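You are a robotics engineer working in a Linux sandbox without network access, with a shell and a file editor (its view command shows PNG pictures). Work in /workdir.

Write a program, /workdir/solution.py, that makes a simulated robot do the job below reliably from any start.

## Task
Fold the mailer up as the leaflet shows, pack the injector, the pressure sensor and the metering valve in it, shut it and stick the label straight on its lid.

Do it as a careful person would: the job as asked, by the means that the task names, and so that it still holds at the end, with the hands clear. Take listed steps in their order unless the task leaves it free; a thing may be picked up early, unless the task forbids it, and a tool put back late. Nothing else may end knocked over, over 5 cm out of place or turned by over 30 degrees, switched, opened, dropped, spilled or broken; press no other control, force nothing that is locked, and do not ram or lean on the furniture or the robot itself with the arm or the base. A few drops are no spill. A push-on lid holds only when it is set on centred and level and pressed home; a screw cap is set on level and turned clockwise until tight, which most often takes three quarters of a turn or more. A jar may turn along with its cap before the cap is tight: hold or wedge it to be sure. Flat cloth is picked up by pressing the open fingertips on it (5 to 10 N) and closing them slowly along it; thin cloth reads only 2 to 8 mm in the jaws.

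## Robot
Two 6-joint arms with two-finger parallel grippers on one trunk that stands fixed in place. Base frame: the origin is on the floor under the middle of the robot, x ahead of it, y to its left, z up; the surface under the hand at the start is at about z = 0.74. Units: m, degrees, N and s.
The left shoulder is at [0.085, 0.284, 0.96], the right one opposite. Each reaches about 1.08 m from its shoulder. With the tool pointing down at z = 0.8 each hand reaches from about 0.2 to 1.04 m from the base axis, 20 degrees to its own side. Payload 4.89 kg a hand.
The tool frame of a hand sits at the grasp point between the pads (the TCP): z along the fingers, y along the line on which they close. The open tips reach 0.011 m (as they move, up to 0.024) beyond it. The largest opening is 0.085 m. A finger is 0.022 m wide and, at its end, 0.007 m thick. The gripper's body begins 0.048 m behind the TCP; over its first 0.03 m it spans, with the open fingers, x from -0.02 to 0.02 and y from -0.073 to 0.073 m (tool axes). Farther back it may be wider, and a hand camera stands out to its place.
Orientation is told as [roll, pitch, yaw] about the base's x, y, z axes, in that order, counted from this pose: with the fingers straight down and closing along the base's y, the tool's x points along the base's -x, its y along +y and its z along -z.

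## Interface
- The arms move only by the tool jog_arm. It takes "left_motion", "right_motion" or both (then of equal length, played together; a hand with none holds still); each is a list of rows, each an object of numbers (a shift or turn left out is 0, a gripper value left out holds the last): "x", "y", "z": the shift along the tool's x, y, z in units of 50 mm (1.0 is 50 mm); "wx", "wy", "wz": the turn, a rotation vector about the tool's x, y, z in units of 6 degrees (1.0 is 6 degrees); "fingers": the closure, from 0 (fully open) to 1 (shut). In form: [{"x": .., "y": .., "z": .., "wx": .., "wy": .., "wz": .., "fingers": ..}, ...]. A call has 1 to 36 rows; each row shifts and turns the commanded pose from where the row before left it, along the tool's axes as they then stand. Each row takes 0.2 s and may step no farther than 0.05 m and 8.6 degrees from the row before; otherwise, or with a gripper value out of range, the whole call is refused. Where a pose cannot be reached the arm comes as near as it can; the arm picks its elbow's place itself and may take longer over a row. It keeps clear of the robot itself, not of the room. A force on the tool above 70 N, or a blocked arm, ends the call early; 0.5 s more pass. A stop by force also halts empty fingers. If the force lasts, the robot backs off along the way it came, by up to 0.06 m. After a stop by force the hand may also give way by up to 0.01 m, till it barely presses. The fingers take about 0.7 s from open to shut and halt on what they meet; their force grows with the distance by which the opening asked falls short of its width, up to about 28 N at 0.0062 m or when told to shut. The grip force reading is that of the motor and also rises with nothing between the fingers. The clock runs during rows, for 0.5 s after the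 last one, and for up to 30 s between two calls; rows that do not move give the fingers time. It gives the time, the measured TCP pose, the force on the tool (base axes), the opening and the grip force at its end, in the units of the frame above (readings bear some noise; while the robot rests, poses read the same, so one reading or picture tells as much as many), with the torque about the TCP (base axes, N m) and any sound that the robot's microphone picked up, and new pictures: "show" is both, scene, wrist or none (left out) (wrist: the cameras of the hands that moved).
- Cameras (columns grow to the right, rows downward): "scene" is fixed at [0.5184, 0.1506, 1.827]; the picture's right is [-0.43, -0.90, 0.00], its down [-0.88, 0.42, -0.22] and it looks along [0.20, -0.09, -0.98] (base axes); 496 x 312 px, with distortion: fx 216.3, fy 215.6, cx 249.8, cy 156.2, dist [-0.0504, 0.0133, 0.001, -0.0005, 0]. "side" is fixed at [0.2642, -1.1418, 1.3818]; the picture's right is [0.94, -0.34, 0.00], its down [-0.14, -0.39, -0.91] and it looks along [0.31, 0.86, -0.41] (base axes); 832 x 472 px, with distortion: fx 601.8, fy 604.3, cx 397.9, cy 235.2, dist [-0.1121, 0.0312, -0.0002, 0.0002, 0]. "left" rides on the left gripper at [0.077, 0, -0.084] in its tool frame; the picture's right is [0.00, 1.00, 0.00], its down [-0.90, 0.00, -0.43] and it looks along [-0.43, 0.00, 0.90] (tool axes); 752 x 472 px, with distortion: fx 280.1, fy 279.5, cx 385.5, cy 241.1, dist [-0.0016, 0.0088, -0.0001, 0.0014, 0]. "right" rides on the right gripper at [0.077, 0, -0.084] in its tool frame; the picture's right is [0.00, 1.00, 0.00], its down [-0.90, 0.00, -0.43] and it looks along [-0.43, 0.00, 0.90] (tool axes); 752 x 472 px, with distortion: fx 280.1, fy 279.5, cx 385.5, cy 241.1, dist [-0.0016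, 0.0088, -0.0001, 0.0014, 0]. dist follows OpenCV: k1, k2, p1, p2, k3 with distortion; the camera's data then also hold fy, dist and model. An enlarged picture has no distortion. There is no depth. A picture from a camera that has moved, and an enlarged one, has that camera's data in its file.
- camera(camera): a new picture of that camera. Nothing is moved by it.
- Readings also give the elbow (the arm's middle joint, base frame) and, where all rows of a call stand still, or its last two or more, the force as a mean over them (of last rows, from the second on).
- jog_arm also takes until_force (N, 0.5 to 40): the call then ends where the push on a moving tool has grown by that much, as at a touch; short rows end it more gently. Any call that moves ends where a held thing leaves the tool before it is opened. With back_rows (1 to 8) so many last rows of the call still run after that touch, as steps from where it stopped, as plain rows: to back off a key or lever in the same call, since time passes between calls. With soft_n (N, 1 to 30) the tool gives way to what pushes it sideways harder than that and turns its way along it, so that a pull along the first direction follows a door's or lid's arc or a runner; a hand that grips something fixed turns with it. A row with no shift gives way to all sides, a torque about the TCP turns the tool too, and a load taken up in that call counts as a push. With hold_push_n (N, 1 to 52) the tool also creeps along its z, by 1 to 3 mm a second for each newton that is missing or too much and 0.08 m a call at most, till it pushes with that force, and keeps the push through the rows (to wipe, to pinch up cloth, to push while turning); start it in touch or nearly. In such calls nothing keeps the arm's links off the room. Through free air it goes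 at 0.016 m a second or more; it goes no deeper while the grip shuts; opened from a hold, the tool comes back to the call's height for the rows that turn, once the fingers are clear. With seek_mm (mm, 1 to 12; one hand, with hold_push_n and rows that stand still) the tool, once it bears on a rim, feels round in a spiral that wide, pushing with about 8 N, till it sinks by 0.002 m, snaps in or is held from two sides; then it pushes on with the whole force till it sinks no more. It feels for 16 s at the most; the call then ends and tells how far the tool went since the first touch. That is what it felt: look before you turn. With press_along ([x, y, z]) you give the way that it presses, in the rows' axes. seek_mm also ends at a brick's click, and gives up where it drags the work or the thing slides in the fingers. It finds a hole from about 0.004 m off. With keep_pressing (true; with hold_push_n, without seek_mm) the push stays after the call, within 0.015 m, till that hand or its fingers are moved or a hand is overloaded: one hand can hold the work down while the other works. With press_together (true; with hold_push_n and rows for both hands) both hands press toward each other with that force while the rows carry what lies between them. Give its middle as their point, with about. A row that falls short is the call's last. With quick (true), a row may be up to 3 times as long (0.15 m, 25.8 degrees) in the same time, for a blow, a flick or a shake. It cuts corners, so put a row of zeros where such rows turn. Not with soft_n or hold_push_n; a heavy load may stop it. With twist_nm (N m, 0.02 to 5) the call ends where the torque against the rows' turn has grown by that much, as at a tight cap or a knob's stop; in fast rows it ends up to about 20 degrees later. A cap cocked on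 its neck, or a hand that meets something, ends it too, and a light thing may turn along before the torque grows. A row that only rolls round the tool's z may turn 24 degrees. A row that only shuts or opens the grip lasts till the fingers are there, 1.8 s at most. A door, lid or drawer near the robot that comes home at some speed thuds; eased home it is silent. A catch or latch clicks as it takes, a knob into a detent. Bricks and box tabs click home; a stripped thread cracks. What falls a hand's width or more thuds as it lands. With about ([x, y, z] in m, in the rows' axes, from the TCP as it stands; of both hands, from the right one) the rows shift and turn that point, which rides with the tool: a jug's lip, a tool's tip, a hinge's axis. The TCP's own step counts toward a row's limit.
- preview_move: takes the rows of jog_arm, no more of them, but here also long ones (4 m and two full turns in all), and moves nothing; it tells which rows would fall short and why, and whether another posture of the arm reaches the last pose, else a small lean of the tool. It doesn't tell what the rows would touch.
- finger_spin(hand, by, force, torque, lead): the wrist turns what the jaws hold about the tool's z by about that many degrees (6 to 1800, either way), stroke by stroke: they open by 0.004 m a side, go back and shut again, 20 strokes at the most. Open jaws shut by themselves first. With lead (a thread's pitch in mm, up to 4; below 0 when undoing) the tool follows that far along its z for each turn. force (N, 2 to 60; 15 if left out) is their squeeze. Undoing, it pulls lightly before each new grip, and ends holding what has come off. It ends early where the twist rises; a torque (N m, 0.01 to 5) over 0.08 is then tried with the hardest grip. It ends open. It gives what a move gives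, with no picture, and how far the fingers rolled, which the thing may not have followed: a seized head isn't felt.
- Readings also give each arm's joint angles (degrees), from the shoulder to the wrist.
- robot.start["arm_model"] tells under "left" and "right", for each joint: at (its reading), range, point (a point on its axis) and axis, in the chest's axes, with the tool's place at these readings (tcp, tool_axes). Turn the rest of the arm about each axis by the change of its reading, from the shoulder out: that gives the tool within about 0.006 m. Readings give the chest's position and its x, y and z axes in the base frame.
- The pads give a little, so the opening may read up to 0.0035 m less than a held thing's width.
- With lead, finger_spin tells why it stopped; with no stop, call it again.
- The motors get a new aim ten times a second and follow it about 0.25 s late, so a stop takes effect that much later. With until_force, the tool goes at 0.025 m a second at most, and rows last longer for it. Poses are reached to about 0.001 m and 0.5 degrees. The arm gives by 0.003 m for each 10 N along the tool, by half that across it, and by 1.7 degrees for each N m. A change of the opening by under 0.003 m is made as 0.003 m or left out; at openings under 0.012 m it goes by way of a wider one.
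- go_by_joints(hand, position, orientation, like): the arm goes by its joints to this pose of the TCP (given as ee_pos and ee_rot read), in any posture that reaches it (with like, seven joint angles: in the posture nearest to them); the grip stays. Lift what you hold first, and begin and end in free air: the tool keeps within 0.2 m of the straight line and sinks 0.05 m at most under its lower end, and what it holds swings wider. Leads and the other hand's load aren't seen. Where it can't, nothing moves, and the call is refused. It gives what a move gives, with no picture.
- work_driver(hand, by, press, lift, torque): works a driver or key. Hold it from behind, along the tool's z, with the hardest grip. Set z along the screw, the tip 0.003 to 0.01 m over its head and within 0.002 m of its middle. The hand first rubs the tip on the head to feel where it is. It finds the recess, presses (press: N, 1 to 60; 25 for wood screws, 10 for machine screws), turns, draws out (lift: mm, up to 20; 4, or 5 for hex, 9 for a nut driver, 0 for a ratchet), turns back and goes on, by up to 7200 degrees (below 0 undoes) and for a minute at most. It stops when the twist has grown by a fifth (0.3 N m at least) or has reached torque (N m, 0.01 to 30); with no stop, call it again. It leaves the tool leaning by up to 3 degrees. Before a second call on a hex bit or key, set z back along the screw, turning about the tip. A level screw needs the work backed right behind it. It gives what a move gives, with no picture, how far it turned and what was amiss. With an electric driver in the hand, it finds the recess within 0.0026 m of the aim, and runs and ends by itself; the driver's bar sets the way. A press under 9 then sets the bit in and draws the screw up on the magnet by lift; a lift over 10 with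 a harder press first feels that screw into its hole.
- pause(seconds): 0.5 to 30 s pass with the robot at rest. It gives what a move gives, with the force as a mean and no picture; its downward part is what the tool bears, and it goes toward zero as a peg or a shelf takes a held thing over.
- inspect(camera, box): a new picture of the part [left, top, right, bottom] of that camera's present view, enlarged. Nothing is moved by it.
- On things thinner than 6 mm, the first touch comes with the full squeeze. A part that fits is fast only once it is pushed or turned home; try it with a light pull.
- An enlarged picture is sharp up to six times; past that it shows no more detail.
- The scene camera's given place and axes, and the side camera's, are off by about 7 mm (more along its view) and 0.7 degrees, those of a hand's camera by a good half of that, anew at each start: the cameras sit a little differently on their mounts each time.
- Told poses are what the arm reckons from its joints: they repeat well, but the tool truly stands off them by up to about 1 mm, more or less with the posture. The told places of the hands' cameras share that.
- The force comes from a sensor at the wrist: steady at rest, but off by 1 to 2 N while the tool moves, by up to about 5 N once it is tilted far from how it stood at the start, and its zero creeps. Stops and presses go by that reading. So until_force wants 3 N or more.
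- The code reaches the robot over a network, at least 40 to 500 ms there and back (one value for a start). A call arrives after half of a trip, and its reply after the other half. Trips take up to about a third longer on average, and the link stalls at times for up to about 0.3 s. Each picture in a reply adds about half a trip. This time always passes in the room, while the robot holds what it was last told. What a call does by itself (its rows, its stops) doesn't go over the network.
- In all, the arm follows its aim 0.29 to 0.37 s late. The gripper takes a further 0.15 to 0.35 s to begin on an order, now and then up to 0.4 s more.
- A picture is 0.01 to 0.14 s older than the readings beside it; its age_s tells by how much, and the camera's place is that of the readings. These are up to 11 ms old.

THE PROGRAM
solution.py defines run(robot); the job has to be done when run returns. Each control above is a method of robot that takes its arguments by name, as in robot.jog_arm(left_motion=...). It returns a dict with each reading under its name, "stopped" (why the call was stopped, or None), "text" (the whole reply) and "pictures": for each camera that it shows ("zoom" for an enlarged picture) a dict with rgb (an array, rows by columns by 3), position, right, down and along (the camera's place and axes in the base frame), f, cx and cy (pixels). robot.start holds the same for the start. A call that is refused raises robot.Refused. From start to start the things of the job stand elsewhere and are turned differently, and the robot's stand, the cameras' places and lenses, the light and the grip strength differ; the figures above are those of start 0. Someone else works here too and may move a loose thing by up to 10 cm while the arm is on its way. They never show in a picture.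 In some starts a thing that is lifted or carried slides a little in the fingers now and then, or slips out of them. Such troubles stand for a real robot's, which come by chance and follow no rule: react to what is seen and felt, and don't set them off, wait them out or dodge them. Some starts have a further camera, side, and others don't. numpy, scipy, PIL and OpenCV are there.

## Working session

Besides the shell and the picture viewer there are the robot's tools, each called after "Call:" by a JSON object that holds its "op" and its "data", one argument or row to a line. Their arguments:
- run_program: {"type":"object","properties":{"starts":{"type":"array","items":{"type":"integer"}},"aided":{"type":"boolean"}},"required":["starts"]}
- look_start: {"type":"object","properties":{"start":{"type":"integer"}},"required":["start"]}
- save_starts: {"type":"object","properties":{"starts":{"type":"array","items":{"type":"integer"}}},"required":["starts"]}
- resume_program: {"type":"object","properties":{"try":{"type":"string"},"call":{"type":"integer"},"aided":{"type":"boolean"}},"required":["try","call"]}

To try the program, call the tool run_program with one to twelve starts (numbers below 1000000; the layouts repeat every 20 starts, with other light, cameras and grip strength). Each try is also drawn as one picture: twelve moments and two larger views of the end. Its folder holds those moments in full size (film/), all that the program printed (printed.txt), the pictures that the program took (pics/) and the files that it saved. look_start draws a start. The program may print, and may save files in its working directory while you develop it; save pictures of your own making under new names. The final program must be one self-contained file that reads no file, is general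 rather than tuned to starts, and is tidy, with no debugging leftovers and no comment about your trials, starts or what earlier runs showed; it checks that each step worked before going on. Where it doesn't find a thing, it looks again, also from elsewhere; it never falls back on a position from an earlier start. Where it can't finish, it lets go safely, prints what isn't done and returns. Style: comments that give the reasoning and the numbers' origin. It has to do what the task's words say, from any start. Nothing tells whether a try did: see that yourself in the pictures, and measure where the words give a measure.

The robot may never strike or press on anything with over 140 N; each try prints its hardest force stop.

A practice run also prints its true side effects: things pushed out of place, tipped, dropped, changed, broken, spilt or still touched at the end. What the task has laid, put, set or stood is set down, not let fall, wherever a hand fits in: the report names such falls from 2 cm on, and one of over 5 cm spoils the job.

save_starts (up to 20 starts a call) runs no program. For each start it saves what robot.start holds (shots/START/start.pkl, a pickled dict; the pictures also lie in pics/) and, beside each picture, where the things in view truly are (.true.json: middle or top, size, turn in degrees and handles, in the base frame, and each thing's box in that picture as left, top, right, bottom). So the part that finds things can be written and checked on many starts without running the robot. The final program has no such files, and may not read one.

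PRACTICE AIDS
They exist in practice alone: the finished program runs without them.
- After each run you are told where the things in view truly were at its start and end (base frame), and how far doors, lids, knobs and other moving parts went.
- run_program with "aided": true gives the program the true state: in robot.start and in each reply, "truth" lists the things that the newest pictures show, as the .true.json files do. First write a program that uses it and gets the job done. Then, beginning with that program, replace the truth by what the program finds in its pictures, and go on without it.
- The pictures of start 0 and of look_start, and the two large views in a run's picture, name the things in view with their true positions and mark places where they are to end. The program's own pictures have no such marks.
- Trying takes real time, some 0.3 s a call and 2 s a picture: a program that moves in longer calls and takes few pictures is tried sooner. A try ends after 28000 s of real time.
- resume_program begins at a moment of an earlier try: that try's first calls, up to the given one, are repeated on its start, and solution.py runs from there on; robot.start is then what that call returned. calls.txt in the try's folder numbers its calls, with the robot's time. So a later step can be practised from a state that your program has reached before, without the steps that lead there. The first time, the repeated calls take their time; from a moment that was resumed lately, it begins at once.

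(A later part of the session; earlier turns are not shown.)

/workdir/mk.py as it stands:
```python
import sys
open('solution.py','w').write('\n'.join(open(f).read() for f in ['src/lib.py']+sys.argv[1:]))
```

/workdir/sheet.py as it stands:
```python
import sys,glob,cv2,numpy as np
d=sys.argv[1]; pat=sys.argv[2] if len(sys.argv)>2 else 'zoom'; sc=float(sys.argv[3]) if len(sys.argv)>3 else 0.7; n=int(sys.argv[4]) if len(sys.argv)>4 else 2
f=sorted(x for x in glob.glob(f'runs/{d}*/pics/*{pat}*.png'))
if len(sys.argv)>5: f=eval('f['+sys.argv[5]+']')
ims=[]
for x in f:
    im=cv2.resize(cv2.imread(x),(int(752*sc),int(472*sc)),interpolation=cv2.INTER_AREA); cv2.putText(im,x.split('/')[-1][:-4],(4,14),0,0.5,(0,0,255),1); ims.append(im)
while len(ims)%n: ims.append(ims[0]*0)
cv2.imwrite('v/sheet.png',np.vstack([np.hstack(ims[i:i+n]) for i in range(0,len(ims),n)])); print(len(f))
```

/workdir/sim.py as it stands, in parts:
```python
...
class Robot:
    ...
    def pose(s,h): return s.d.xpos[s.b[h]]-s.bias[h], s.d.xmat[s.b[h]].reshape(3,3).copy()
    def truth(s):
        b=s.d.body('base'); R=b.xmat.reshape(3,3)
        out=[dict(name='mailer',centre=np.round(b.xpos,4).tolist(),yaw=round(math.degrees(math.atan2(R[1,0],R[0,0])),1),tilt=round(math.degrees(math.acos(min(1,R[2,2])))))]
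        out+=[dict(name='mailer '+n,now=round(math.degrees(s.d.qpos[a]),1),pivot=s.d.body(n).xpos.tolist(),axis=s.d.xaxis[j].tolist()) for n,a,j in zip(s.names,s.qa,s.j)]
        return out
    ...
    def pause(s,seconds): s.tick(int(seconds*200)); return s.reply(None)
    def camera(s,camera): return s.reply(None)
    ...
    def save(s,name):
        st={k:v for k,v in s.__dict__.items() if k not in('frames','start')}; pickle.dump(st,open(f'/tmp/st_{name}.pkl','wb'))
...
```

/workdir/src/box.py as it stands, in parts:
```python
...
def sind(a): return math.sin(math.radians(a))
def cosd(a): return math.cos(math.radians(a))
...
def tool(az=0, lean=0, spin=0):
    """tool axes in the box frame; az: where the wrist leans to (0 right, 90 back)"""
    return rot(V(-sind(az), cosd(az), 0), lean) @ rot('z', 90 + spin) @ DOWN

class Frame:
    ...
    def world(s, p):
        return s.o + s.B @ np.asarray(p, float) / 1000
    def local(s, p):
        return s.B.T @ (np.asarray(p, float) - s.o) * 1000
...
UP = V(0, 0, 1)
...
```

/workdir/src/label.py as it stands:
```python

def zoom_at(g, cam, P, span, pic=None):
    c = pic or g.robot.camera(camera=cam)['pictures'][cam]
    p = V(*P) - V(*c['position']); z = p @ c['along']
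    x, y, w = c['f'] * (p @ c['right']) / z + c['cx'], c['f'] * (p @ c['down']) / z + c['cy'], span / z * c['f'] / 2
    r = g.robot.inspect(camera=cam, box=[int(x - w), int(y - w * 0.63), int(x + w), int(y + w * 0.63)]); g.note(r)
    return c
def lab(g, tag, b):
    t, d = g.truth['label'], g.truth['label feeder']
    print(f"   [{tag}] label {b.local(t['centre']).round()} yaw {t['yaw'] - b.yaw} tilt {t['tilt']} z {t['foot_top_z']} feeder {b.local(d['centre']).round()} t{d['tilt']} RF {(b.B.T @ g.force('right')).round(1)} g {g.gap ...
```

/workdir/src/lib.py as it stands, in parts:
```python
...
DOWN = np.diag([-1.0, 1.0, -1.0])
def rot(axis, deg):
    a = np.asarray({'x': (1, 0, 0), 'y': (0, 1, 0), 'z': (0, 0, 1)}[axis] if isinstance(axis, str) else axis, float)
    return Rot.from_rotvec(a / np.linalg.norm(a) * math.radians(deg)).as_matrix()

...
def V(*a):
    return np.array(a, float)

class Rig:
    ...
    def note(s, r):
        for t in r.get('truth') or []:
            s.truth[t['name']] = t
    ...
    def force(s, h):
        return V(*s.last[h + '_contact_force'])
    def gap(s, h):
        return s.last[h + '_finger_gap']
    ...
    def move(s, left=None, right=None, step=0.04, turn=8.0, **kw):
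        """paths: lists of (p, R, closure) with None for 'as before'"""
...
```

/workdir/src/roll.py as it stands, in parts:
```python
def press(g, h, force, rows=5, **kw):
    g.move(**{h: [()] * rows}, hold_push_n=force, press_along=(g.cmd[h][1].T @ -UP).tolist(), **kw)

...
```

View /workdir/v/lab_close.png

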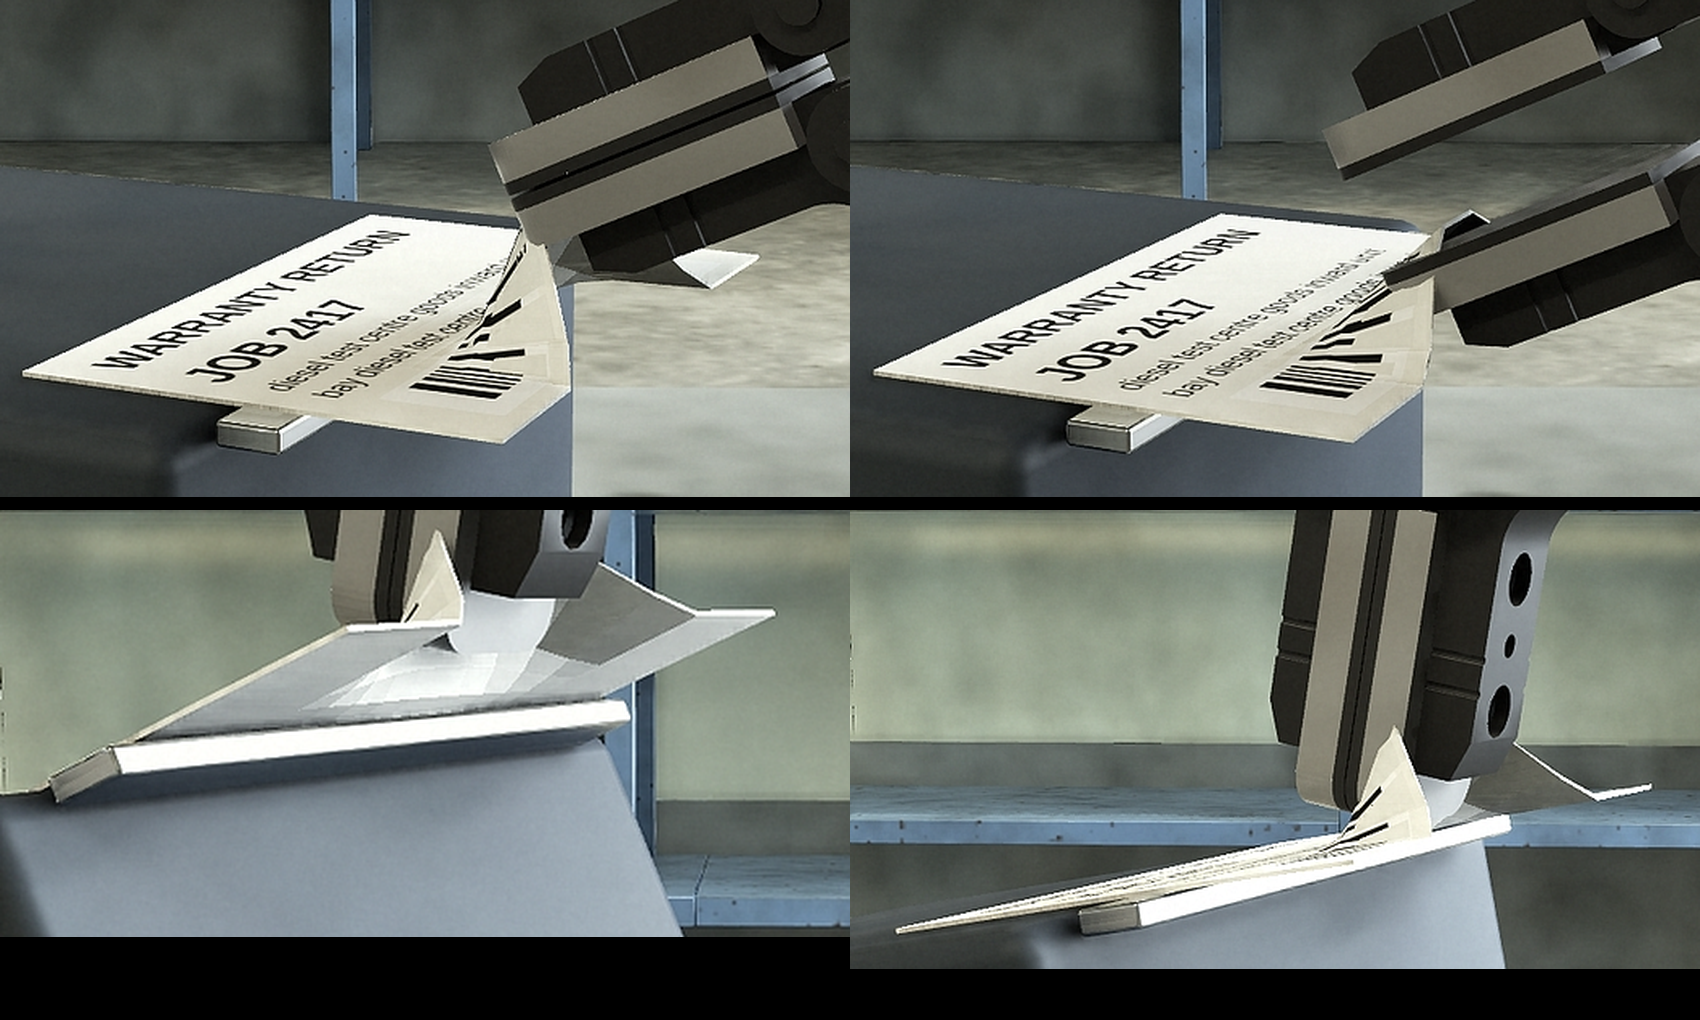

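```bash
cd /workdir && cat > src/r8.py <<'EOF'
def run(robot):
    g = Rig(robot)
    g.note(robot.camera(camera='scene'))
    t = g.truth['label']
    f = Frame(t['centre'], t['yaw'], 0.8157)
    u0 = 38 if t['yaw'] < -100 else 0
    def at(pitch, d=(0, 0, 0), gap=0, R=np.eye(3)):
        return f.at(V(u0, -10, 0) + R @ V(0, -cosd(pitch), sind(pitch)) * 5 + V(*d), R @ tool(-90, 90 - pitch, 90), gap)
    def see(tag):
        g.note(robot.camera(camera='right')); lab(g, tag, f)
    def F(tag):
        print(tag, (f.B.T @ g.force('right')).round().astype(int), (f.B.T @ V(*g.last['right_ft_torque'])).round(2), f.local(g.pose('right')[0] + g.pose('right')[1][:, 2] * 0.0237).round(1), g.gap('right'))
    TL = f.B.T @ rot('z', -90) @ tool(180, 45, 0)
    hold = lambda z: f.at((-40, 55, z), TL, on=UP)
    g.move(right=[(V(0.5, -0.4, 1.05), DOWN)])
    g.move(left=[(V(0.7, 0.05, 1.0), DOWN), hold(80), hold(8)])
    g.move(right=[f.at((0, -90, 110), tool(-90, 30, 90), 30), at(25, (0, -45, 25), 30), at(25, gap=30)]); F('at')
    g.move(left=[hold(-4)], step=0.004)
    press(g, 'left', 40, keep_pressing=True)
    g.move(right=[at(25), (), (), ()]); F('pinched')
    def probe(tag, p, d=(0, 0, 0), R=np.eye(3)):
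        g.move(right=[at(p, d, R=R), (), (), ()], step=0.002, turn=3); F(f'{p} {tag}')
        g.move(right=[at(p)], step=0.002, turn=3)
    probe('up', 25, (0, 0, 5))
    probe('+u', 25, (4, 0, 0))
    probe('twist', 25, R=rot('z', 8))
    probe('roll+', 25, R=rot('y', 10))
    probe('roll-', 25, R=rot('y', -10)); see('25')
    for p in (45, 65, 90):
        g.move(right=[at(a) for a in range(p - 15, p + 1, 5)]); F(f'{p}')
        probe('along', p, (0, -5 * cosd(p), 5 * sind(p)))
        probe('up', p, (0, 2, 6)); see(p)
    g.move(right=[at(a) for a in range(95, 111, 5)]); F('110')
    probe('along', 110, (0, 3, 7)); see(110)
    g.move(right=[at(90), at(90, (0, 10, 30)), ()], step=0.002); F('away'); see('end')
EOF
python3 mk.py src/box.py src/walls.py src/roll.py src/lid.py src/label.py src/r8.py
```

```text
(no output)
```

Call:
{"op": "run_program", "data": {
  "starts": [12,1],
  "aided": true
}}

```text
start 12: the program ran to its end; ended at 75 s after 42 calls; force stops 0; side effects: wp label feed is still touched; picture: runs/044_start12/film.png
truly, at the start (base frame, m): mailer middle [0.704, 0.031, 0.741], turned 43.0 degrees; injector middle [0.565, 0.34, 0.75], turned -97.0 degrees; mailer inside top [0.701, 0.034, 0.743], turned 43.0 degrees; pressure sensor middle [0.739, 0.373, 0.752], turned -105.0 degrees; metering valve middle [0.797, 0.271, 0.751], turned 0.0 degrees; label middle [0.685, -0.26, 0.816], turned -87.0 degrees; mailer left inner wall middle [0.565, -0.097, 0.741], turned to 0.0 degrees (shut 90.0, open 0.0); mailer right lid wing middle [0.684, 0.217, 0.741], turned to 0.0 degrees (shut 90.0, open 0.0); mailer left wall top middle [0.587, -0.077, 0.741], turned to -0.0 degrees (shut 90.0, open 0.0); mailer tuck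 flap middle [0.555, 0.193, 0.741], turned to -0.0 degrees (shut 90.0, open 0.0); mailer left outer wall middle [0.609, -0.057, 0.741], turned to -0.0 degrees (shut 90.0, open 0.0); mailer left front ear middle [0.665, -0.105, 0.741], turned to -0.0 degrees (shut 90.0, open 0.0); label feeder middle [0.738, -0.257, 0.777], turned -87.0 degrees; mailer left back ear middle [0.565, 0.004, 0.741], turned to 0.0 degrees (shut 90.0, open 0.0); mailer lid middle [0.603, 0.141, 0.741], turned to -0.0 degrees (shut 90.0, open 0.0); mailer right back ear middle [0.743, 0.168, 0.741], turned to 0.0 degrees (shut 90.0, open 0.0)
truly, at the end (base frame, m): mailer middle [0.704, 0.031, 0.741], turned 43.0 degrees; injector middle [0.565, 0.34, 0.75], turned -97.0 degrees; mailer inside top [0.701, 0.034, 0.743], turned 43.0 degrees; pressure sensor middle [0.739, 0.373, 0.752], turned -105.0 degrees; metering valve middle [0.797, 0.271, 0.751], turned 0.0 degrees; label middle [0.685, -0.26, 0.816], turned -87.0 degrees; label feeder middle [0.738, -0.257, 0.777], turned -87.0 degrees; mailer left front ear middle [0.665, -0.105, 0.741], turned to -0.0 degrees (shut 90.0, open 0.0); mailer front wall middle [0.755, -0.024, 0.741], turned to 0.0 degrees (shut 90.0, open 0.0); mailer left outer wall middle [0.609, -0.057, 0.741], turned to -0.0 degrees (shut 90.0, open 0.0); mailer left wall top middle [0.587, -0.077, 0.741], turned to -0.0 degrees (shut 90.0, open 0.0); mailer left inner wall middle [0.565, -0.097, 0.741], turned to 0.0 degrees (shut 90.0, open 0.0); mailer left back ear middle [0.565, 0.004, 0.741], turned to 0.0 degrees (shut 90.0, open 0.0); mailer right front ear middle [0.843, 0.059, 0.741], turned to -0.0 degrees (shut 90.0, open 0.0); mailer back wall middle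 [0.653, 0.087, 0.741], turned to -0.0 degrees (shut 90.0, open 0.0); mailer right outer wall middle [0.8, 0.119, 0.741], turned to -0.0 degrees (shut 90.0, open 0.0)
truly, parts that move: mailer left inner wall turns from 90 (shut) to 0 (open) degrees: 0 at the start, 0 to 0 on the way, 0 at the end; mailer right lid wing turns from 90 (shut) to 0 (open) degrees: 0 at the start, 0 to 0 on the way, 0 at the end; mailer left wall top turns from 90 (shut) to 0 (open) degrees: -0 at the start, -0 to -0 on the way, -0 at the end; mailer tuck flap turns from 90 (shut) to 0 (open) degrees: -0 at the start, -0 to -0 on the way, -0 at the end; mailer left outer wall turns from 90 (shut) to 0 (open) degrees: -0 at the start, -0 to -0 on the way, -0 at the end; mailer left front ear turns from 90 (shut) to 0 (open) degrees: -0 at the start, -0 to -0 on the way, -0 at the end; mailer left back ear turns from 90 (shut) to 0 (open) degrees: 0 at the start, 0 to 0 on the way, 0 at the end; mailer lid turns from 90 (shut) to 0 (open) degrees: -0 at the start, -0 to -0 on the way, -0 at the end
at [ 0  2 -1] [ 0.03 -0.14 -0.11] [ -0.5 -13.9   2.2] 0.0297
pinched [ 0  0 -1] [-0.08 -0.15 -0.02] [  0.2 -15.    2. ] 0.0004
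25 up [  3   0 -15] [-0.53 -0.06  0.11] [  0.2 -15.2   2.2] 0.0009
25 +u [-8 -3 -3] [-0.24 -0.11 -0.01] [  0.2 -15.2   2. ] 0.0004
25 twist [-2 -5 -3] [-0.34  0.16 -0.41] [ -0.2 -16.    2.4] 0.0011
25 roll+ [ 1 -2 -3] [-0.23 -0.66  0.  ] [ -0.2 -15.    2.2] 0.0035
25 roll- [ 2 -1 -3] [-0.18  0.45 -0.07] [ -0.4 -15.2   1.9] 0.0035
   [25] label [0. 0. 4.] yaw 0.0 tilt 0 z [0.815, 0.825] feeder [ -0.  53. -39.] t0 RF [ 0.4 -1.7 -2.9] g 0.0004 LF [-3.6, 2.9, 40.1]
45 [ 2 -3 -9] [-0.3  -0.22  0.08] [  0.1 -14.3   3.4] 0.0004
45 along [  2   8 -17] [-0.24 -0.23  0.07] [  0.1 -14.4   3.5] 0.0004
45 up [  5  -6 -19] [-0.62  0.04  0.17] [  0.2 -14.1   4.2] 0.0011
   [45] label [0. 0. 7.] yaw 0.0 tilt 0 z [0.815, 0.83] feeder [ -0.  53. -39.] t0 RF [ 4.5 -2.2 -8.2] g 0.0004 LF [-3.0, 2.9, 40.1]
65 [ 2 -4 -5] [-0.41 -0.05  0.06] [ -0.4 -13.2   5. ] 0.0004
65 along [ 1 -2 -6] [-0.37 -0.05  0.05] [ -1.  -14.8   9. ] 0.0004
65 up [ 1 -7 -5] [-0.53 -0.02  0.04] [ -0.7 -12.1  10.6] 0.002
   [65] label [0. 0. 9.] yaw 0.0 tilt 0 z [0.815, 0.834] feeder [ -0.  53. -39.] t0 RF [-0.1 -7.9  2.4] g 0.0009 LF [-2.2, 2.5, 39.6]
90 [ 1 -6  0] [-0.14 -0.06  0.08] [ -0.8 -10.6   7.6] 0.0004
90 along [ 0 -5 -5] [-0.2  -0.06  0.18] [ -0.8 -10.2  10.9] 0.0009
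90 up [ 0 -7 -3] [-0.22  0.06  0.14] [-0.8 -9.3 12.1] 0.0011
   [90] label [0. 0. 9.] yaw 0.0 tilt 0 z [0.815, 0.836] feeder [ -0.  53. -39.] t0 RF [ 0.9 -6.1  6.1] g 0.0009 LF [-1.9, 2.2, 39.9]
110 [-1 -4  3] [-0.11 -0.02  0.1 ] [-0.6 -7.6  8.9] 0.0004
110 along [ 0 -4 -4] [-0.1  -0.12  0.11] [-0.5 -5.8 12.3] 0.0004
   [110] label [0. 0. 9.] yaw 0.0 tilt 0 z [0.815, 0.835] feeder [ -0.  53. -39.] t0 RF [-1.1 -1.1  7.3] g 0.0004 LF [-2.2, 2.4, 39.8]
   >> ['stopped in row 19 (right hand): the held thing left the tool; the commanded pose is now the measured one']
away [0 1 0] [-0.11 -0.   -0.02] [-0.  -2.8 31.5] 0.0
   [end] label [0. 0. 0.] yaw 0.0 tilt 0 z [0.815, 0.816] feeder [ -0.  53. -39.] t0 RF [-0.1  0.6 -0.1] g 0.0 LF [-2.9, 2.9, 40.2]

start 1: the program ran to its end; ended at 72 s after 42 calls; force stops 0; side effects: wp label is still touched; wp label feed is still touched; picture: runs/044_start1/film.png
truly, at the start (base frame, m): mailer middle [0.742, -0.08, 0.741], turned 108.0 degrees; injector middle [0.574, 0.266, 0.75], turned -98.0 degrees; mailer inside top [0.738, -0.081, 0.743], turned 108.0 degrees; pressure sensor middle [0.671, 0.196, 0.752], turned -80.0 degrees; metering valve middle [0.78, 0.262, 0.751], turned -55.0 degrees; label middle [0.67, -0.344, 0.816], turned -114.0 degrees; label feeder middle [0.718, -0.365, 0.777], turned -114.0 degrees; mailer left lid wing middle [0.633, -0.232, 0.741], turned to 0.0 degrees (shut 90.0, open 0.0); mailer left back ear middle [0.709, -0.218, 0.741], turned to 0.0 degrees (shut 90.0, open 0.0); mailer lid middle [0.6, -0.126, 0.741], turned to -0.0 degrees (shut 90.0, open 0.0); mailer tuck flap middle [0.533, -0.147, 0.741], turned to -0.0 degrees (shut 90.0, open 0.0); mailer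 right inner wall middle [0.684, 0.1, 0.741], turned to 0.0 degrees (shut 90.0, open 0.0); mailer back wall middle [0.67, -0.103, 0.741], turned to -0.0 degrees (shut 90.0, open 0.0); mailer left outer wall middle [0.782, -0.204, 0.741], turned to -0.0 degrees (shut 90.0, open 0.0); mailer left wall top middle [0.791, -0.232, 0.741], turned to -0.0 degrees (shut 90.0, open 0.0); mailer left inner wall middle [0.8, -0.26, 0.741], turned to 0.0 degrees (shut 90.0, open 0.0)
truly, at the end (base frame, m): mailer middle [0.742, -0.08, 0.741], turned 108.0 degrees; injector middle [0.574, 0.266, 0.75], turned -98.0 degrees; mailer inside top [0.738, -0.081, 0.743], turned 108.0 degrees; pressure sensor middle [0.671, 0.196, 0.752], turned -80.0 degrees; metering valve middle [0.78, 0.262, 0.751], turned -55.0 degrees; label middle [0.684, -0.347, 0.839], turned -117.0 degrees; label feeder middle [0.718, -0.366, 0.777], turned -114.0 degrees; mailer left inner wall middle [0.8, -0.26, 0.741], turned to 0.0 degrees (shut 90.0, open 0.0); mailer left wall top middle [0.791, -0.232, 0.741], turned to -0.0 degrees (shut 90.0, open 0.0); mailer left back ear middle [0.709, -0.218, 0.741], turned to 0.0 degrees (shut 90.0, open 0.0); mailer left outer wall middle [0.782, -0.204, 0.741], turned to -0.0 degrees (shut 90.0, open 0.0); mailer left lid wing middle [0.633, -0.232, 0.741], turned to 0.0 degrees (shut 90.0, open 0.0); mailer left front ear middle [0.85, -0.173, 0.741], turned to -0.0 degrees (shut 90.0, open 0.0); mailer back wall middle [0.67, -0.103, 0.741], turned to -0.0 degrees (shut 90.0, open 0.0); mailer lid middle [0.6, -0.126, 0.741], turned to -0.0 degrees (shut 90.0, open 0.0); mailer tuck flap middle [0.533, -0.147, 0.741], turned to -0.0 degrees (shut 90.0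, open 0.0)
truly, parts that move: mailer left lid wing turns from 90 (shut) to 0 (open) degrees: 0 at the start, 0 to 0 on the way, 0 at the end; mailer left back ear turns from 90 (shut) to 0 (open) degrees: 0 at the start, 0 to 0 on the way, 0 at the end; mailer lid turns from 90 (shut) to 0 (open) degrees: -0 at the start, -0 to -0 on the way, -0 at the end; mailer tuck flap turns from 90 (shut) to 0 (open) degrees: -0 at the start, -0 to -0 on the way, -0 at the end; mailer right inner wall turns from 90 (shut) to 0 (open) degrees: 0 at the start, 0 to 0 on the way, 0 at the end; mailer back wall turns from 90 (shut) to 0 (open) degrees: -0 at the start, -0 to -0 on the way, -0 at the end; mailer left outer wall turns from 90 (shut) to 0 (open) degrees: -0 at the start, -0 to -0 on the way, -0 at the end; mailer left wall top turns from 90 (shut) to 0 (open) degrees: -0 at the start, -0 to -0 on the way, -0 at the end
at [0 0 0] [ 0.03 -0.05 -0.02] [ 37.7 -13.6   1.5] 0.0304
pinched [-1 -1  0] [-0.1  -0.12 -0.14] [ 37.8 -15.5   2.7] 0.0004
25 up [ 0  0 -1] [ 0.17 -0.08 -0.11] [ 38.  -14.2   7.6] 0.0004
25 +u [-14   2   0] [ 0.09 -0.06 -0.08] [ 37.2 -14.    2.3] 0.0004
25 twist [-8  1  2] [ 0.09  0.02 -0.41] [ 36.7 -14.1   3.1] 0.0004
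25 roll+ [-5  0  1] [ 0.07 -0.66  0.04] [ 36.8 -14.3   2.3] 0.0029
25 roll- [-4  1  8] [0.34 0.13 0.12] [ 36.1 -14.6   5.9] 0.0004
   [25] label [-1.  3.  3.] yaw 0.0 tilt 0 z [0.815, 0.824] feeder [  1.  53. -39.] t0 RF [-4.3  1.   0.9] g 0.0004 LF [-5.7, 5.5, 40.6]
45 [-4  1  1] [ 0.07 -0.07 -0.12] [ 36.7 -13.1   4.3] 0.0004
45 along [-4 12 -6] [ 0.18 -0.13 -0.03] [ 36.9 -13.1   4.4] 0.0004
45 up [-2 -3 -9] [-0.25 -0.19 -0.19] [ 37.  -13.2   4.9] 0.0004
   [45] label [-2.  4.  6.] yaw 0.0 tilt 0 z [0.815, 0.83] feeder [  1.  53. -39.] t0 RF [ 0.1 -0.6  1.6] g 0.0004 LF [-6.0, 6.0, 41.1]
65 [-1  2  3] [ 0.15  0.08 -0.01] [ 37.3 -11.5   5.7] 0.0004
65 along [0 5 0] [ 0.19 -0.04 -0.03] [ 37.8 -12.8   8.7] 0.0004
65 up [ 0 -5 -3] [-0.18 -0.03  0.14] [ 37.5 -11.9   8.1] 0.0004
   [65] label [-3.  6.  8.] yaw 0.0 tilt 0 z [0.815, 0.834] feeder [  1.  53. -39.] t0 RF [-0.1 -1.   4.6] g 0.0004 LF [-5.5, 5.5, 40.8]
90 [1 2 5] [ 0.22 -0.05 -0.03] [37.9 -9.   7.3] 0.0004
90 along [-1  3  0] [ 0.14  0.02 -0.04] [37.1 -8.8 11.2] 0.0004
90 up [-1 -2 -1] [-0.07  0.03 -0.13] [37.1 -8.3 10.8] 0.0004
   [90] label [-3.  7.  9.] yaw 0.0 tilt 0 z [0.815, 0.836] feeder [  1.  53. -39.] t0 RF [0.3 1.5 5.8] g 0.0004 LF [-5.5, 5.5, 41.1]
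110 [-1  3  3] [ 0.13 -0.07 -0.06] [38.1 -6.   7.1] 0.0004
110 along [ 2  0 -1] [-0.04 -0.11 -0.09] [37.8 -5.1 12.2] 0.0004
   [110] label [-4.  6.  9.] yaw 0.0 tilt 0 z [0.815, 0.834] feeder [  1.  53. -39.] t0 RF [0.3 2.9 5.8] g 0.0004 LF [-5.2, 5.5, 40.6]
away [0 0 0] [ 0.01  0.03 -0.04] [37.7 -0.6 35.7] 0.0004
   [end] label [-3. 14. 23.] yaw -3.0 tilt 46 z [0.815, 0.864] feeder [  1.  53. -39.] t0 RF [0.3 0.  0. ] g 0.0004 LF [-5.3, 5.8, 40.5]
```

```bash
cd /workdir && ls runs/044_start1/pics runs/044_start1/film; python3 - <<'EOF'
from PIL import Image
import glob
fs=sorted(glob.glob('runs/044_start1/pics/*_right.png'))
out=Image.new('RGB',(1500,1000))
for i,f in enumerate(fs[-6:]):
    im=Image.open(f).crop((260,90,510,340)).resize((500,500),Image.LANCZOS)
    out.paste(im,((i%3)*500,(i//3)*500))
out.save('v/lab_close.png')
EOF
```

```text
runs/044_start1/film:
00_0s.png
01_0s.png
02_12s.png
03_19s.png
04_25s.png
05_30s.png
06_41s.png
07_47s.png
08_52s.png
09_57s.png
10_72s.png
11_72s.png

runs/044_start1/pics:
000_left.json
000_left.png
000_right.json
000_right.png
000_scene.json
000_scene.png
000_side.json
000_side.png
001_scene.json
001_scene.png
023_right.json
023_right.png
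031_right.json
031_right.png
039_right.json
039_right.png
046_right.json
046_right.png
051_right.json
051_right.png
054_right.json
054_right.png
```

View /workdir/v/lab_close.png

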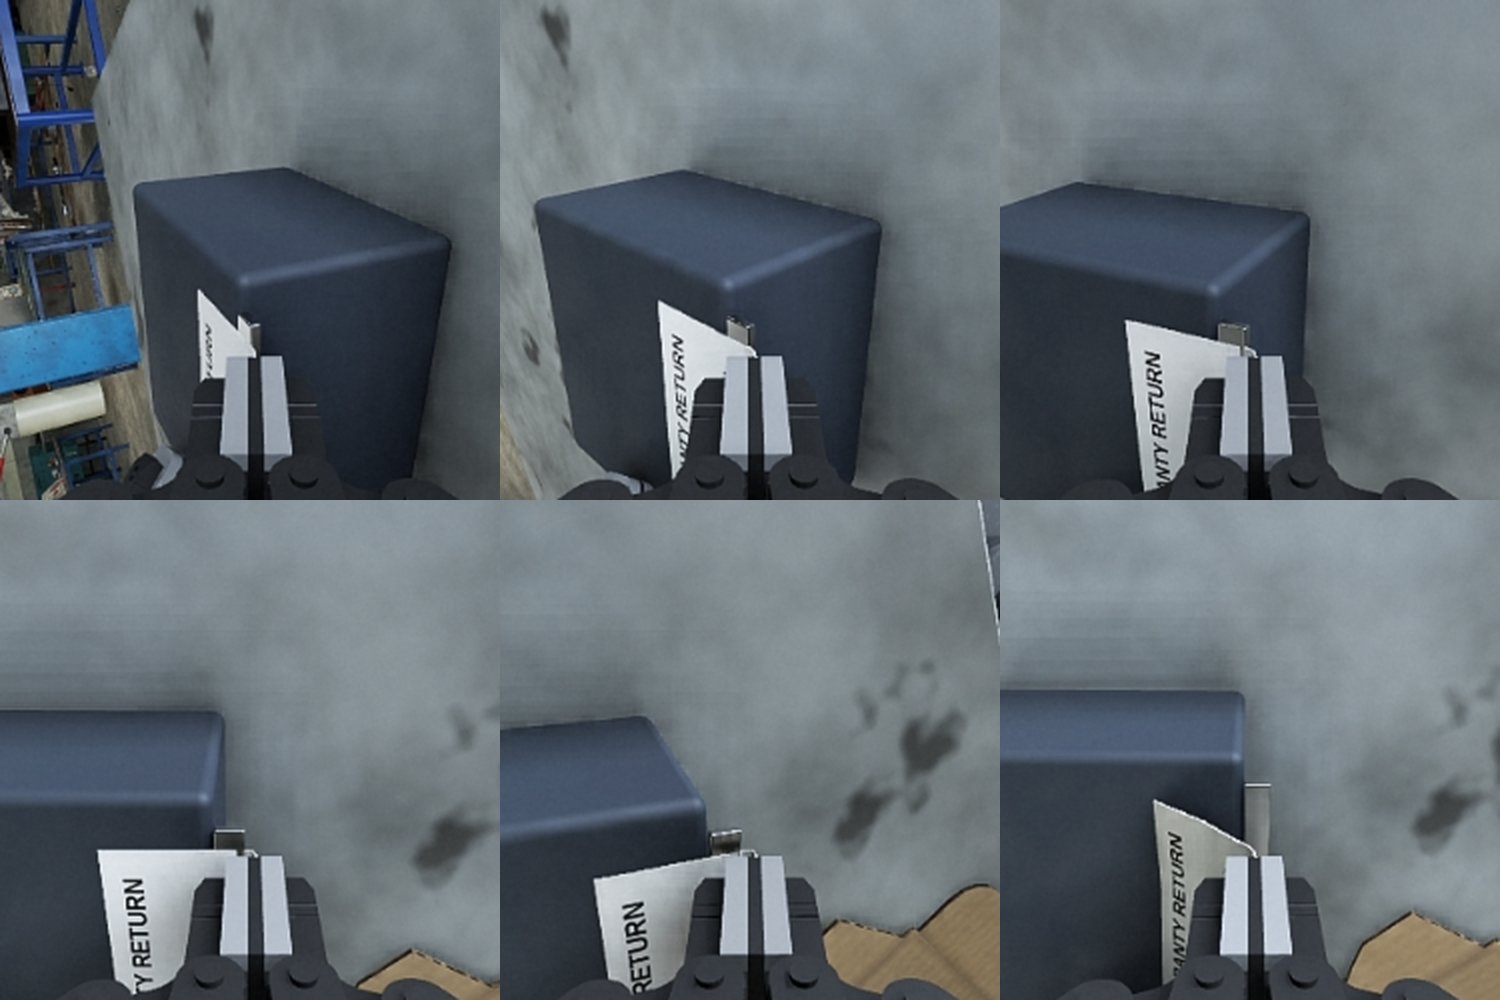

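```bash
cd /workdir
cat > src/r8.py <<'EOF'
def run(robot):
    g = Rig(robot)
    g.note(robot.camera(camera='scene'))
    t = g.truth['label']
    f = Frame(t['centre'], t['yaw'], 0.8157)
    R = rot('z', -90) @ tool(180, 55, -90)
    cam = f.world((0, -5, 45)) - R @ V(-0.43, 0, 0.9) * 0.30
    g.move(left=[(V(0.7, 0.1, 1.0), DOWN), (cam - R @ V(0.077, 0, -0.084), R, 0)], right=[(V(0.55, -0.33, 1.0), DOWN)])
    pic = robot.camera(camera='left')['pictures']['left']
    def at(d=(0, 0, 0), gap=0, pitch=25):
        return f.at(V(37, -10, 0) + V(0, -cosd(pitch), sind(pitch)) * 5 + V(*d), tool(-90, 90 - pitch, 90), gap)
    see = lambda tag, z: (zoom_at(g, 'left', f.world((0, 0, z)), 0.2, pic), lab(g, tag, f))
    F = lambda tag: print(tag, (f.B.T @ g.force('right')).round(1), f.local(g.pose('right')[0] + g.pose('right')[1][:, 2] * 0.0237).round(1), g.gap('right'))
    g.move(right=[f.at((37, -90, 110), tool(-90, 30, 90), 30), at((0, -45, 25), 30), at(gap=30)]); F('at')
    g.move(right=[at(), (), (), ()]); F('pinched')
    for d in ((0, 0, 4), (-1, 0, 8), (-2, 0, 14), (-4, 0, 20), (-7, 0, 28), (-10, 0, 36), (-14, 0, 46), (-18, 0, 60), (-18, -10, 80)):
        g.move(right=[at(d), ()], step=0.003); F(d)
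        if d[2] in (8, 20, 36, 60, 80): see(d, d[2] / 2)
    robot.pause(seconds=3); see('end', 60)
EOF
python3 mk.py src/box.py src/walls.py src/roll.py src/lid.py src/label.py src/r8.py
```

```text
(no output)
```

Call:
{"op": "resume_program", "data": {
  "try": "039_start14",
  "call": 183,
  "aided": true
}}

```text
start 14: the program ran to its end; ended at 455 s after 21 calls; force stops 0; side effects: wp label is still touched; picture: runs/045_start14/film.png
truly, at the start (base frame, m): mailer middle [0.715, -0.007, 0.741], turned -85.0 degrees; injector middle [0.649, 0.325, 0.75], turned -84.0 degrees; mailer inside top [0.719, -0.007, 0.743], turned -85.0 degrees; pressure sensor middle [0.802, 0.307, 0.752], turned -74.0 degrees; metering valve middle [0.89, 0.216, 0.751], turned -115.0 degrees; label middle [0.722, -0.403, 0.816], turned -114.0 degrees; mailer right front ear middle [0.651, -0.134, 0.741], turned to -0.0 degrees (shut 90.0, open 0.0); mailer right inner wall middle [0.73, -0.195, 0.741], turned to 0.0 degrees (shut 90.0, open 0.0); mailer right wall top middle [0.728, -0.167, 0.741], turned to 0.0 degrees (shut 90.0, open 0.0); mailer right outer wall middle [0.725, -0.137, 0.741], turned to -0.0 degrees (shut 90.0, open 0.0); mailer front wall middle [0.64, -0.013, 0.741], turned to 0.0 degrees (shut 90.0, open 0.0); mailer right back ear middle [0.798, -0.122, 0.741], turned to 0.0 degrees (shut 90.0, open 0.0); label feeder middle [0.77, -0.424, 0.777], turned -114.0 degrees; mailer left inner wall middle [0.7, 0.181, 0.741], turned to 0.0 degrees (shut 90.0, open 0.0); mailer left wall top middle [0.702, 0.152, 0.741], turned to -0.0 degrees (shut 90.0, open 0.0); mailer left outer wall middle [0.704, 0.122, 0.741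], turned to -0.0 degrees (shut 90.0, open 0.0)
truly, at the end (base frame, m): injector middle [0.649, 0.325, 0.75], turned -84.0 degrees; pressure sensor middle [0.802, 0.307, 0.752], turned -74.0 degrees; metering valve middle [0.858, 0.141, 0.758], turned -99.0 degrees; label middle [0.716, -0.381, 0.886], turned -110.0 degrees; label feeder middle [0.769, -0.423, 0.777], turned -114.0 degrees; mailer right wall top middle [0.643, -0.132, 0.794], turned to 93.9 degrees (shut 90.0, open 0.0); mailer right outer wall middle [0.642, -0.136, 0.768], turned to 89.5 degrees (shut 90.0, open 0.0); mailer right inner wall middle [0.643, -0.129, 0.768], turned to 85.3 degrees (shut 90.0, open 0.0); mailer lid middle [0.65, -0.032, 0.792], turned to 91.5 degrees (shut 90.0, open 0.0); mailer tuck flap middle [0.603, -0.029, 0.767], turned to 88.0 degrees (shut 90.0, open 0.0); mailer front wall middle [0.6, -0.029, 0.768], turned to 89.2 degrees (shut 90.0, open 0.0); mailer left wall top middle [0.656, 0.068, 0.794], turned to 93.5 degrees (shut 90.0, open 0.0); mailer left outer wall middle [0.657, 0.071, 0.768], turned to 89.5 degrees (shut 90.0, open 0.0)
truly, parts that move: mailer right front ear turns from 90 (shut) to 0 (open) degrees: -0 at the start, -0 to -0 on the way, -0 at the end; mailer right inner wall turns from 90 (shut) to 0 (open) degrees: 0 at the start, 0 to 85.3 on the way, 85.3 at the end; mailer right wall top turns from 90 (shut) to 0 (open) degrees: 0 at the start, 0 to 93.9 on the way, 93.9 at the end; mailer right outer wall turns from 90 (shut) to 0 (open) degrees: -0 at the start, -0 to 89.5 on the way, 89.5 at the end; mailer front wall turns from 90 (shut) to 0 (open) degrees: 0 at the start, 0 to 89.2 on the way, 89.2 at the end; mailer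 right back ear turns from 90 (shut) to 0 (open) degrees: 0 at the start, 0 to 0 on the way, 0 at the end; mailer left inner wall turns from 90 (shut) to 0 (open) degrees: 0 at the start, 0 to 85.7 on the way, 85.7 at the end; mailer left wall top turns from 90 (shut) to 0 (open) degrees: -0 at the start, -0 to 93.5 on the way, 93.5 at the end
at [-1.1 -0.2  1.2] [ 36.7 -15.1   2. ] 0.0301
pinched [-0.9 -0.1  2.1] [ 36.9 -14.6   2.1] 0.0004
(0, 0, 4) [-1.6  0.9 -9.5] [ 37.3 -14.1   3.5] 0.0004
(-1, 0, 8) [ -1.1   3.5 -11.3] [ 36.2 -12.9   6. ] 0.0007
   [(-1, 0, 8)] label [-1.  3.  7.] yaw 0.0 tilt 2 z [0.818, 0.829] feeder [ -1.  53. -37.] t2 RF [ -1.1   3.5 -11.3] g 0.0007 LF [0.5, -1.6, 1.6]
(-2, 0, 14) [-1.2 -0.2  1.3] [ 35.3 -15.1  17.1] 0.0004
(-4, 0, 20) [-0.8 -0.7  1.2] [ 33.2 -14.9  22. ] 0.0004
   [(-4, 0, 20)] label [-4. -2. 14.] yaw 2.0 tilt 27 z [0.815, 0.844] feeder [ -1.  51. -39.] t0 RF [-0.8 -0.7  1.2] g 0.0004 LF [0.2, -1.3, 1.7]
(-7, 0, 28) [-0.3 -0.1  0.6] [ 29.7 -14.5  30. ] 0.0004
(-10, 0, 36) [-0.9 -0.5  0.9] [ 26.8 -14.4  37.9] 0.0004
   [(-10, 0, 36)] label [-10.  -3.  27.] yaw 4.0 tilt 31 z [0.824, 0.861] feeder [ -1.  51. -39.] t0 RF [-0.9 -0.5  0.9] g 0.0004 LF [0.1, -1.4, 1.8]
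(-14, 0, 46) [-1.4 -0.1  1.1] [ 22.9 -15.   48.4] 0.0004
(-18, 0, 60) [-1.7 -0.3  1.1] [ 18.8 -14.6  61.9] 0.0004
   [(-18, 0, 60)] label [-18.  -4.  51.] yaw 4.0 tilt 31 z [0.848, 0.885] feeder [ -1.  51. -39.] t0 RF [-1.7 -0.3  1.1] g 0.0004 LF [0.1, -1.3, 1.6]
(-18, -10, 80) [-1.2  0.7  1.3] [ 19.2 -25.2  81.7] 0.0004
   [(-18, -10, 80)] label [-18. -14.  70.] yaw 4.0 tilt 31 z [0.868, 0.905] feeder [ -1.  51. -39.] t0 RF [-1.2  0.7  1.3] g 0.0004 LF [0.1, -1.4, 1.7]
   [end] label [-18. -14.  70.] yaw 4.0 tilt 31 z [0.868, 0.905] feeder [ -1.  51. -39.] t0 RF [-1.2  0.7  1.3] g 0.0004 LF [0.1, -1.4, 1.7]
```

```bash
cd /workdir && python3 sheet.py 045 zoom 0.9 2 && python3 -c "
from PIL import Image
im=Image.open('/workdir/v/sheet.png').rotate(180); im.save('/workdir/v/sheet.png')"
```

```text
6
```

View /workdir/v/sheet.png

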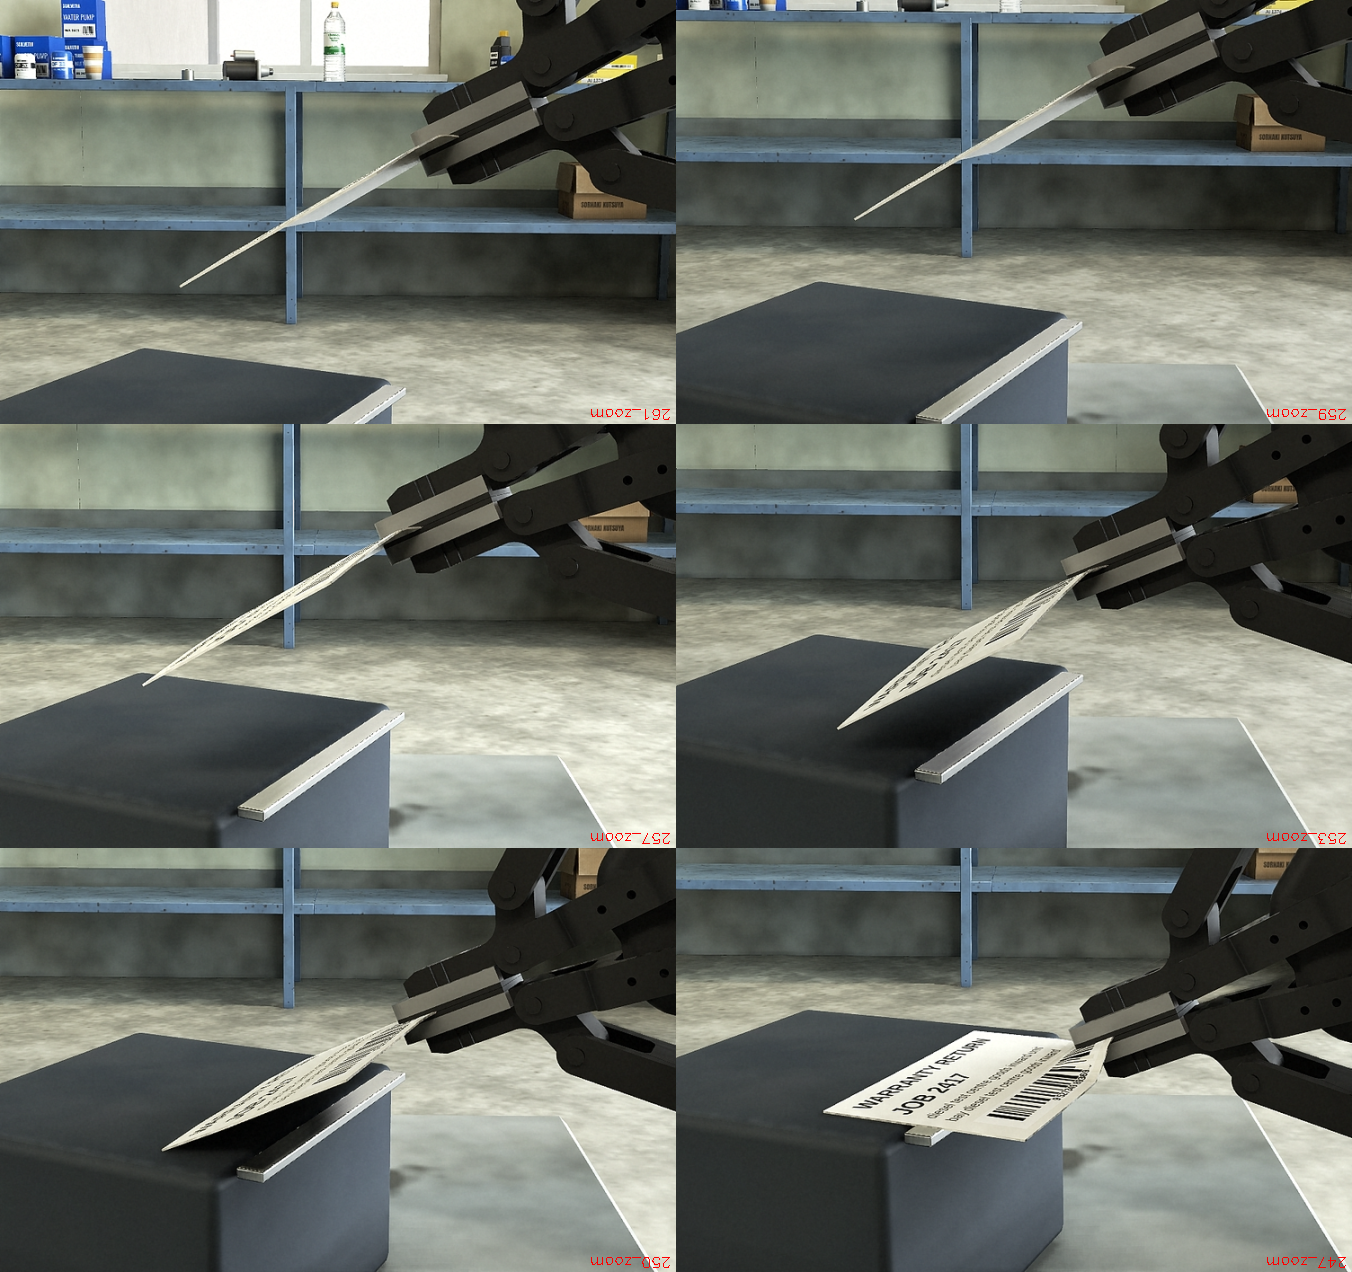

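```bash
cd /workdir
cat > src/r8.py <<'EOF'
def run(robot):
    g = Rig(robot)
    g.note(robot.camera(camera='scene'))
    t = g.truth['label']
    f = Frame(t['centre'], t['yaw'], 0.8157)
    mode = {-87: 'A', -114: 'B', -81: 'C', -52: 'D'}[int(t['yaw'])]
    u0 = 37 if mode == 'B' else 42
    def at(pitch, d=(0, 0, 0), gap=0, R=np.eye(3)):
        return f.at(V(27, -10, 0) + R @ (V(u0 - 27, 0, 0) + V(0, -cosd(pitch), sind(pitch)) * 5) + V(*d), R @ tool(-90, 90 - pitch, 90), gap)
    def F(tag):
        print(tag, (f.B.T @ g.force('right')).round().astype(int), f.local(g.pose('right')[0] + g.pose('right')[1][:, 2] * 0.0237).round(1), g.gap('right'))
    TL = f.B.T @ rot('z', -90) @ tool(180, 45, 0)
    hold = lambda z: f.at((-30, 55, z), TL, on=UP)
    g.move(right=[(V(0.5, -0.4, 1.05), DOWN)])
    g.move(left=[(V(0.7, 0.05, 1.0), DOWN), hold(80), hold(8)])
    g.move(right=[f.at((30, -90, 110), tool(-90, 30, 90), 30), at(25, (0, -45, 25), 30), at(25, gap=30)])
    g.move(left=[hold(-4)], step=0.004)
    press(g, 'left', 40, keep_pressing=True)
    g.move(right=[at(25), (), (), ()]); F(mode)
    for k in range(1, 13):
        w = at(25, R=rot('y', -2.5 * k)) if mode == 'C' else at(25, (0, 0, 0.7 * k)) if mode != 'D' else at(25, (0, -0.7 * k, 0.3 * k))
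        g.move(right=[w] + [()] * 8); F(k)
    g.note(robot.camera(camera='right')); lab(g, 'end', f)
EOF
python3 mk.py src/box.py src/walls.py src/roll.py src/lid.py src/label.py src/r8.py
```

```text
(no output)
```

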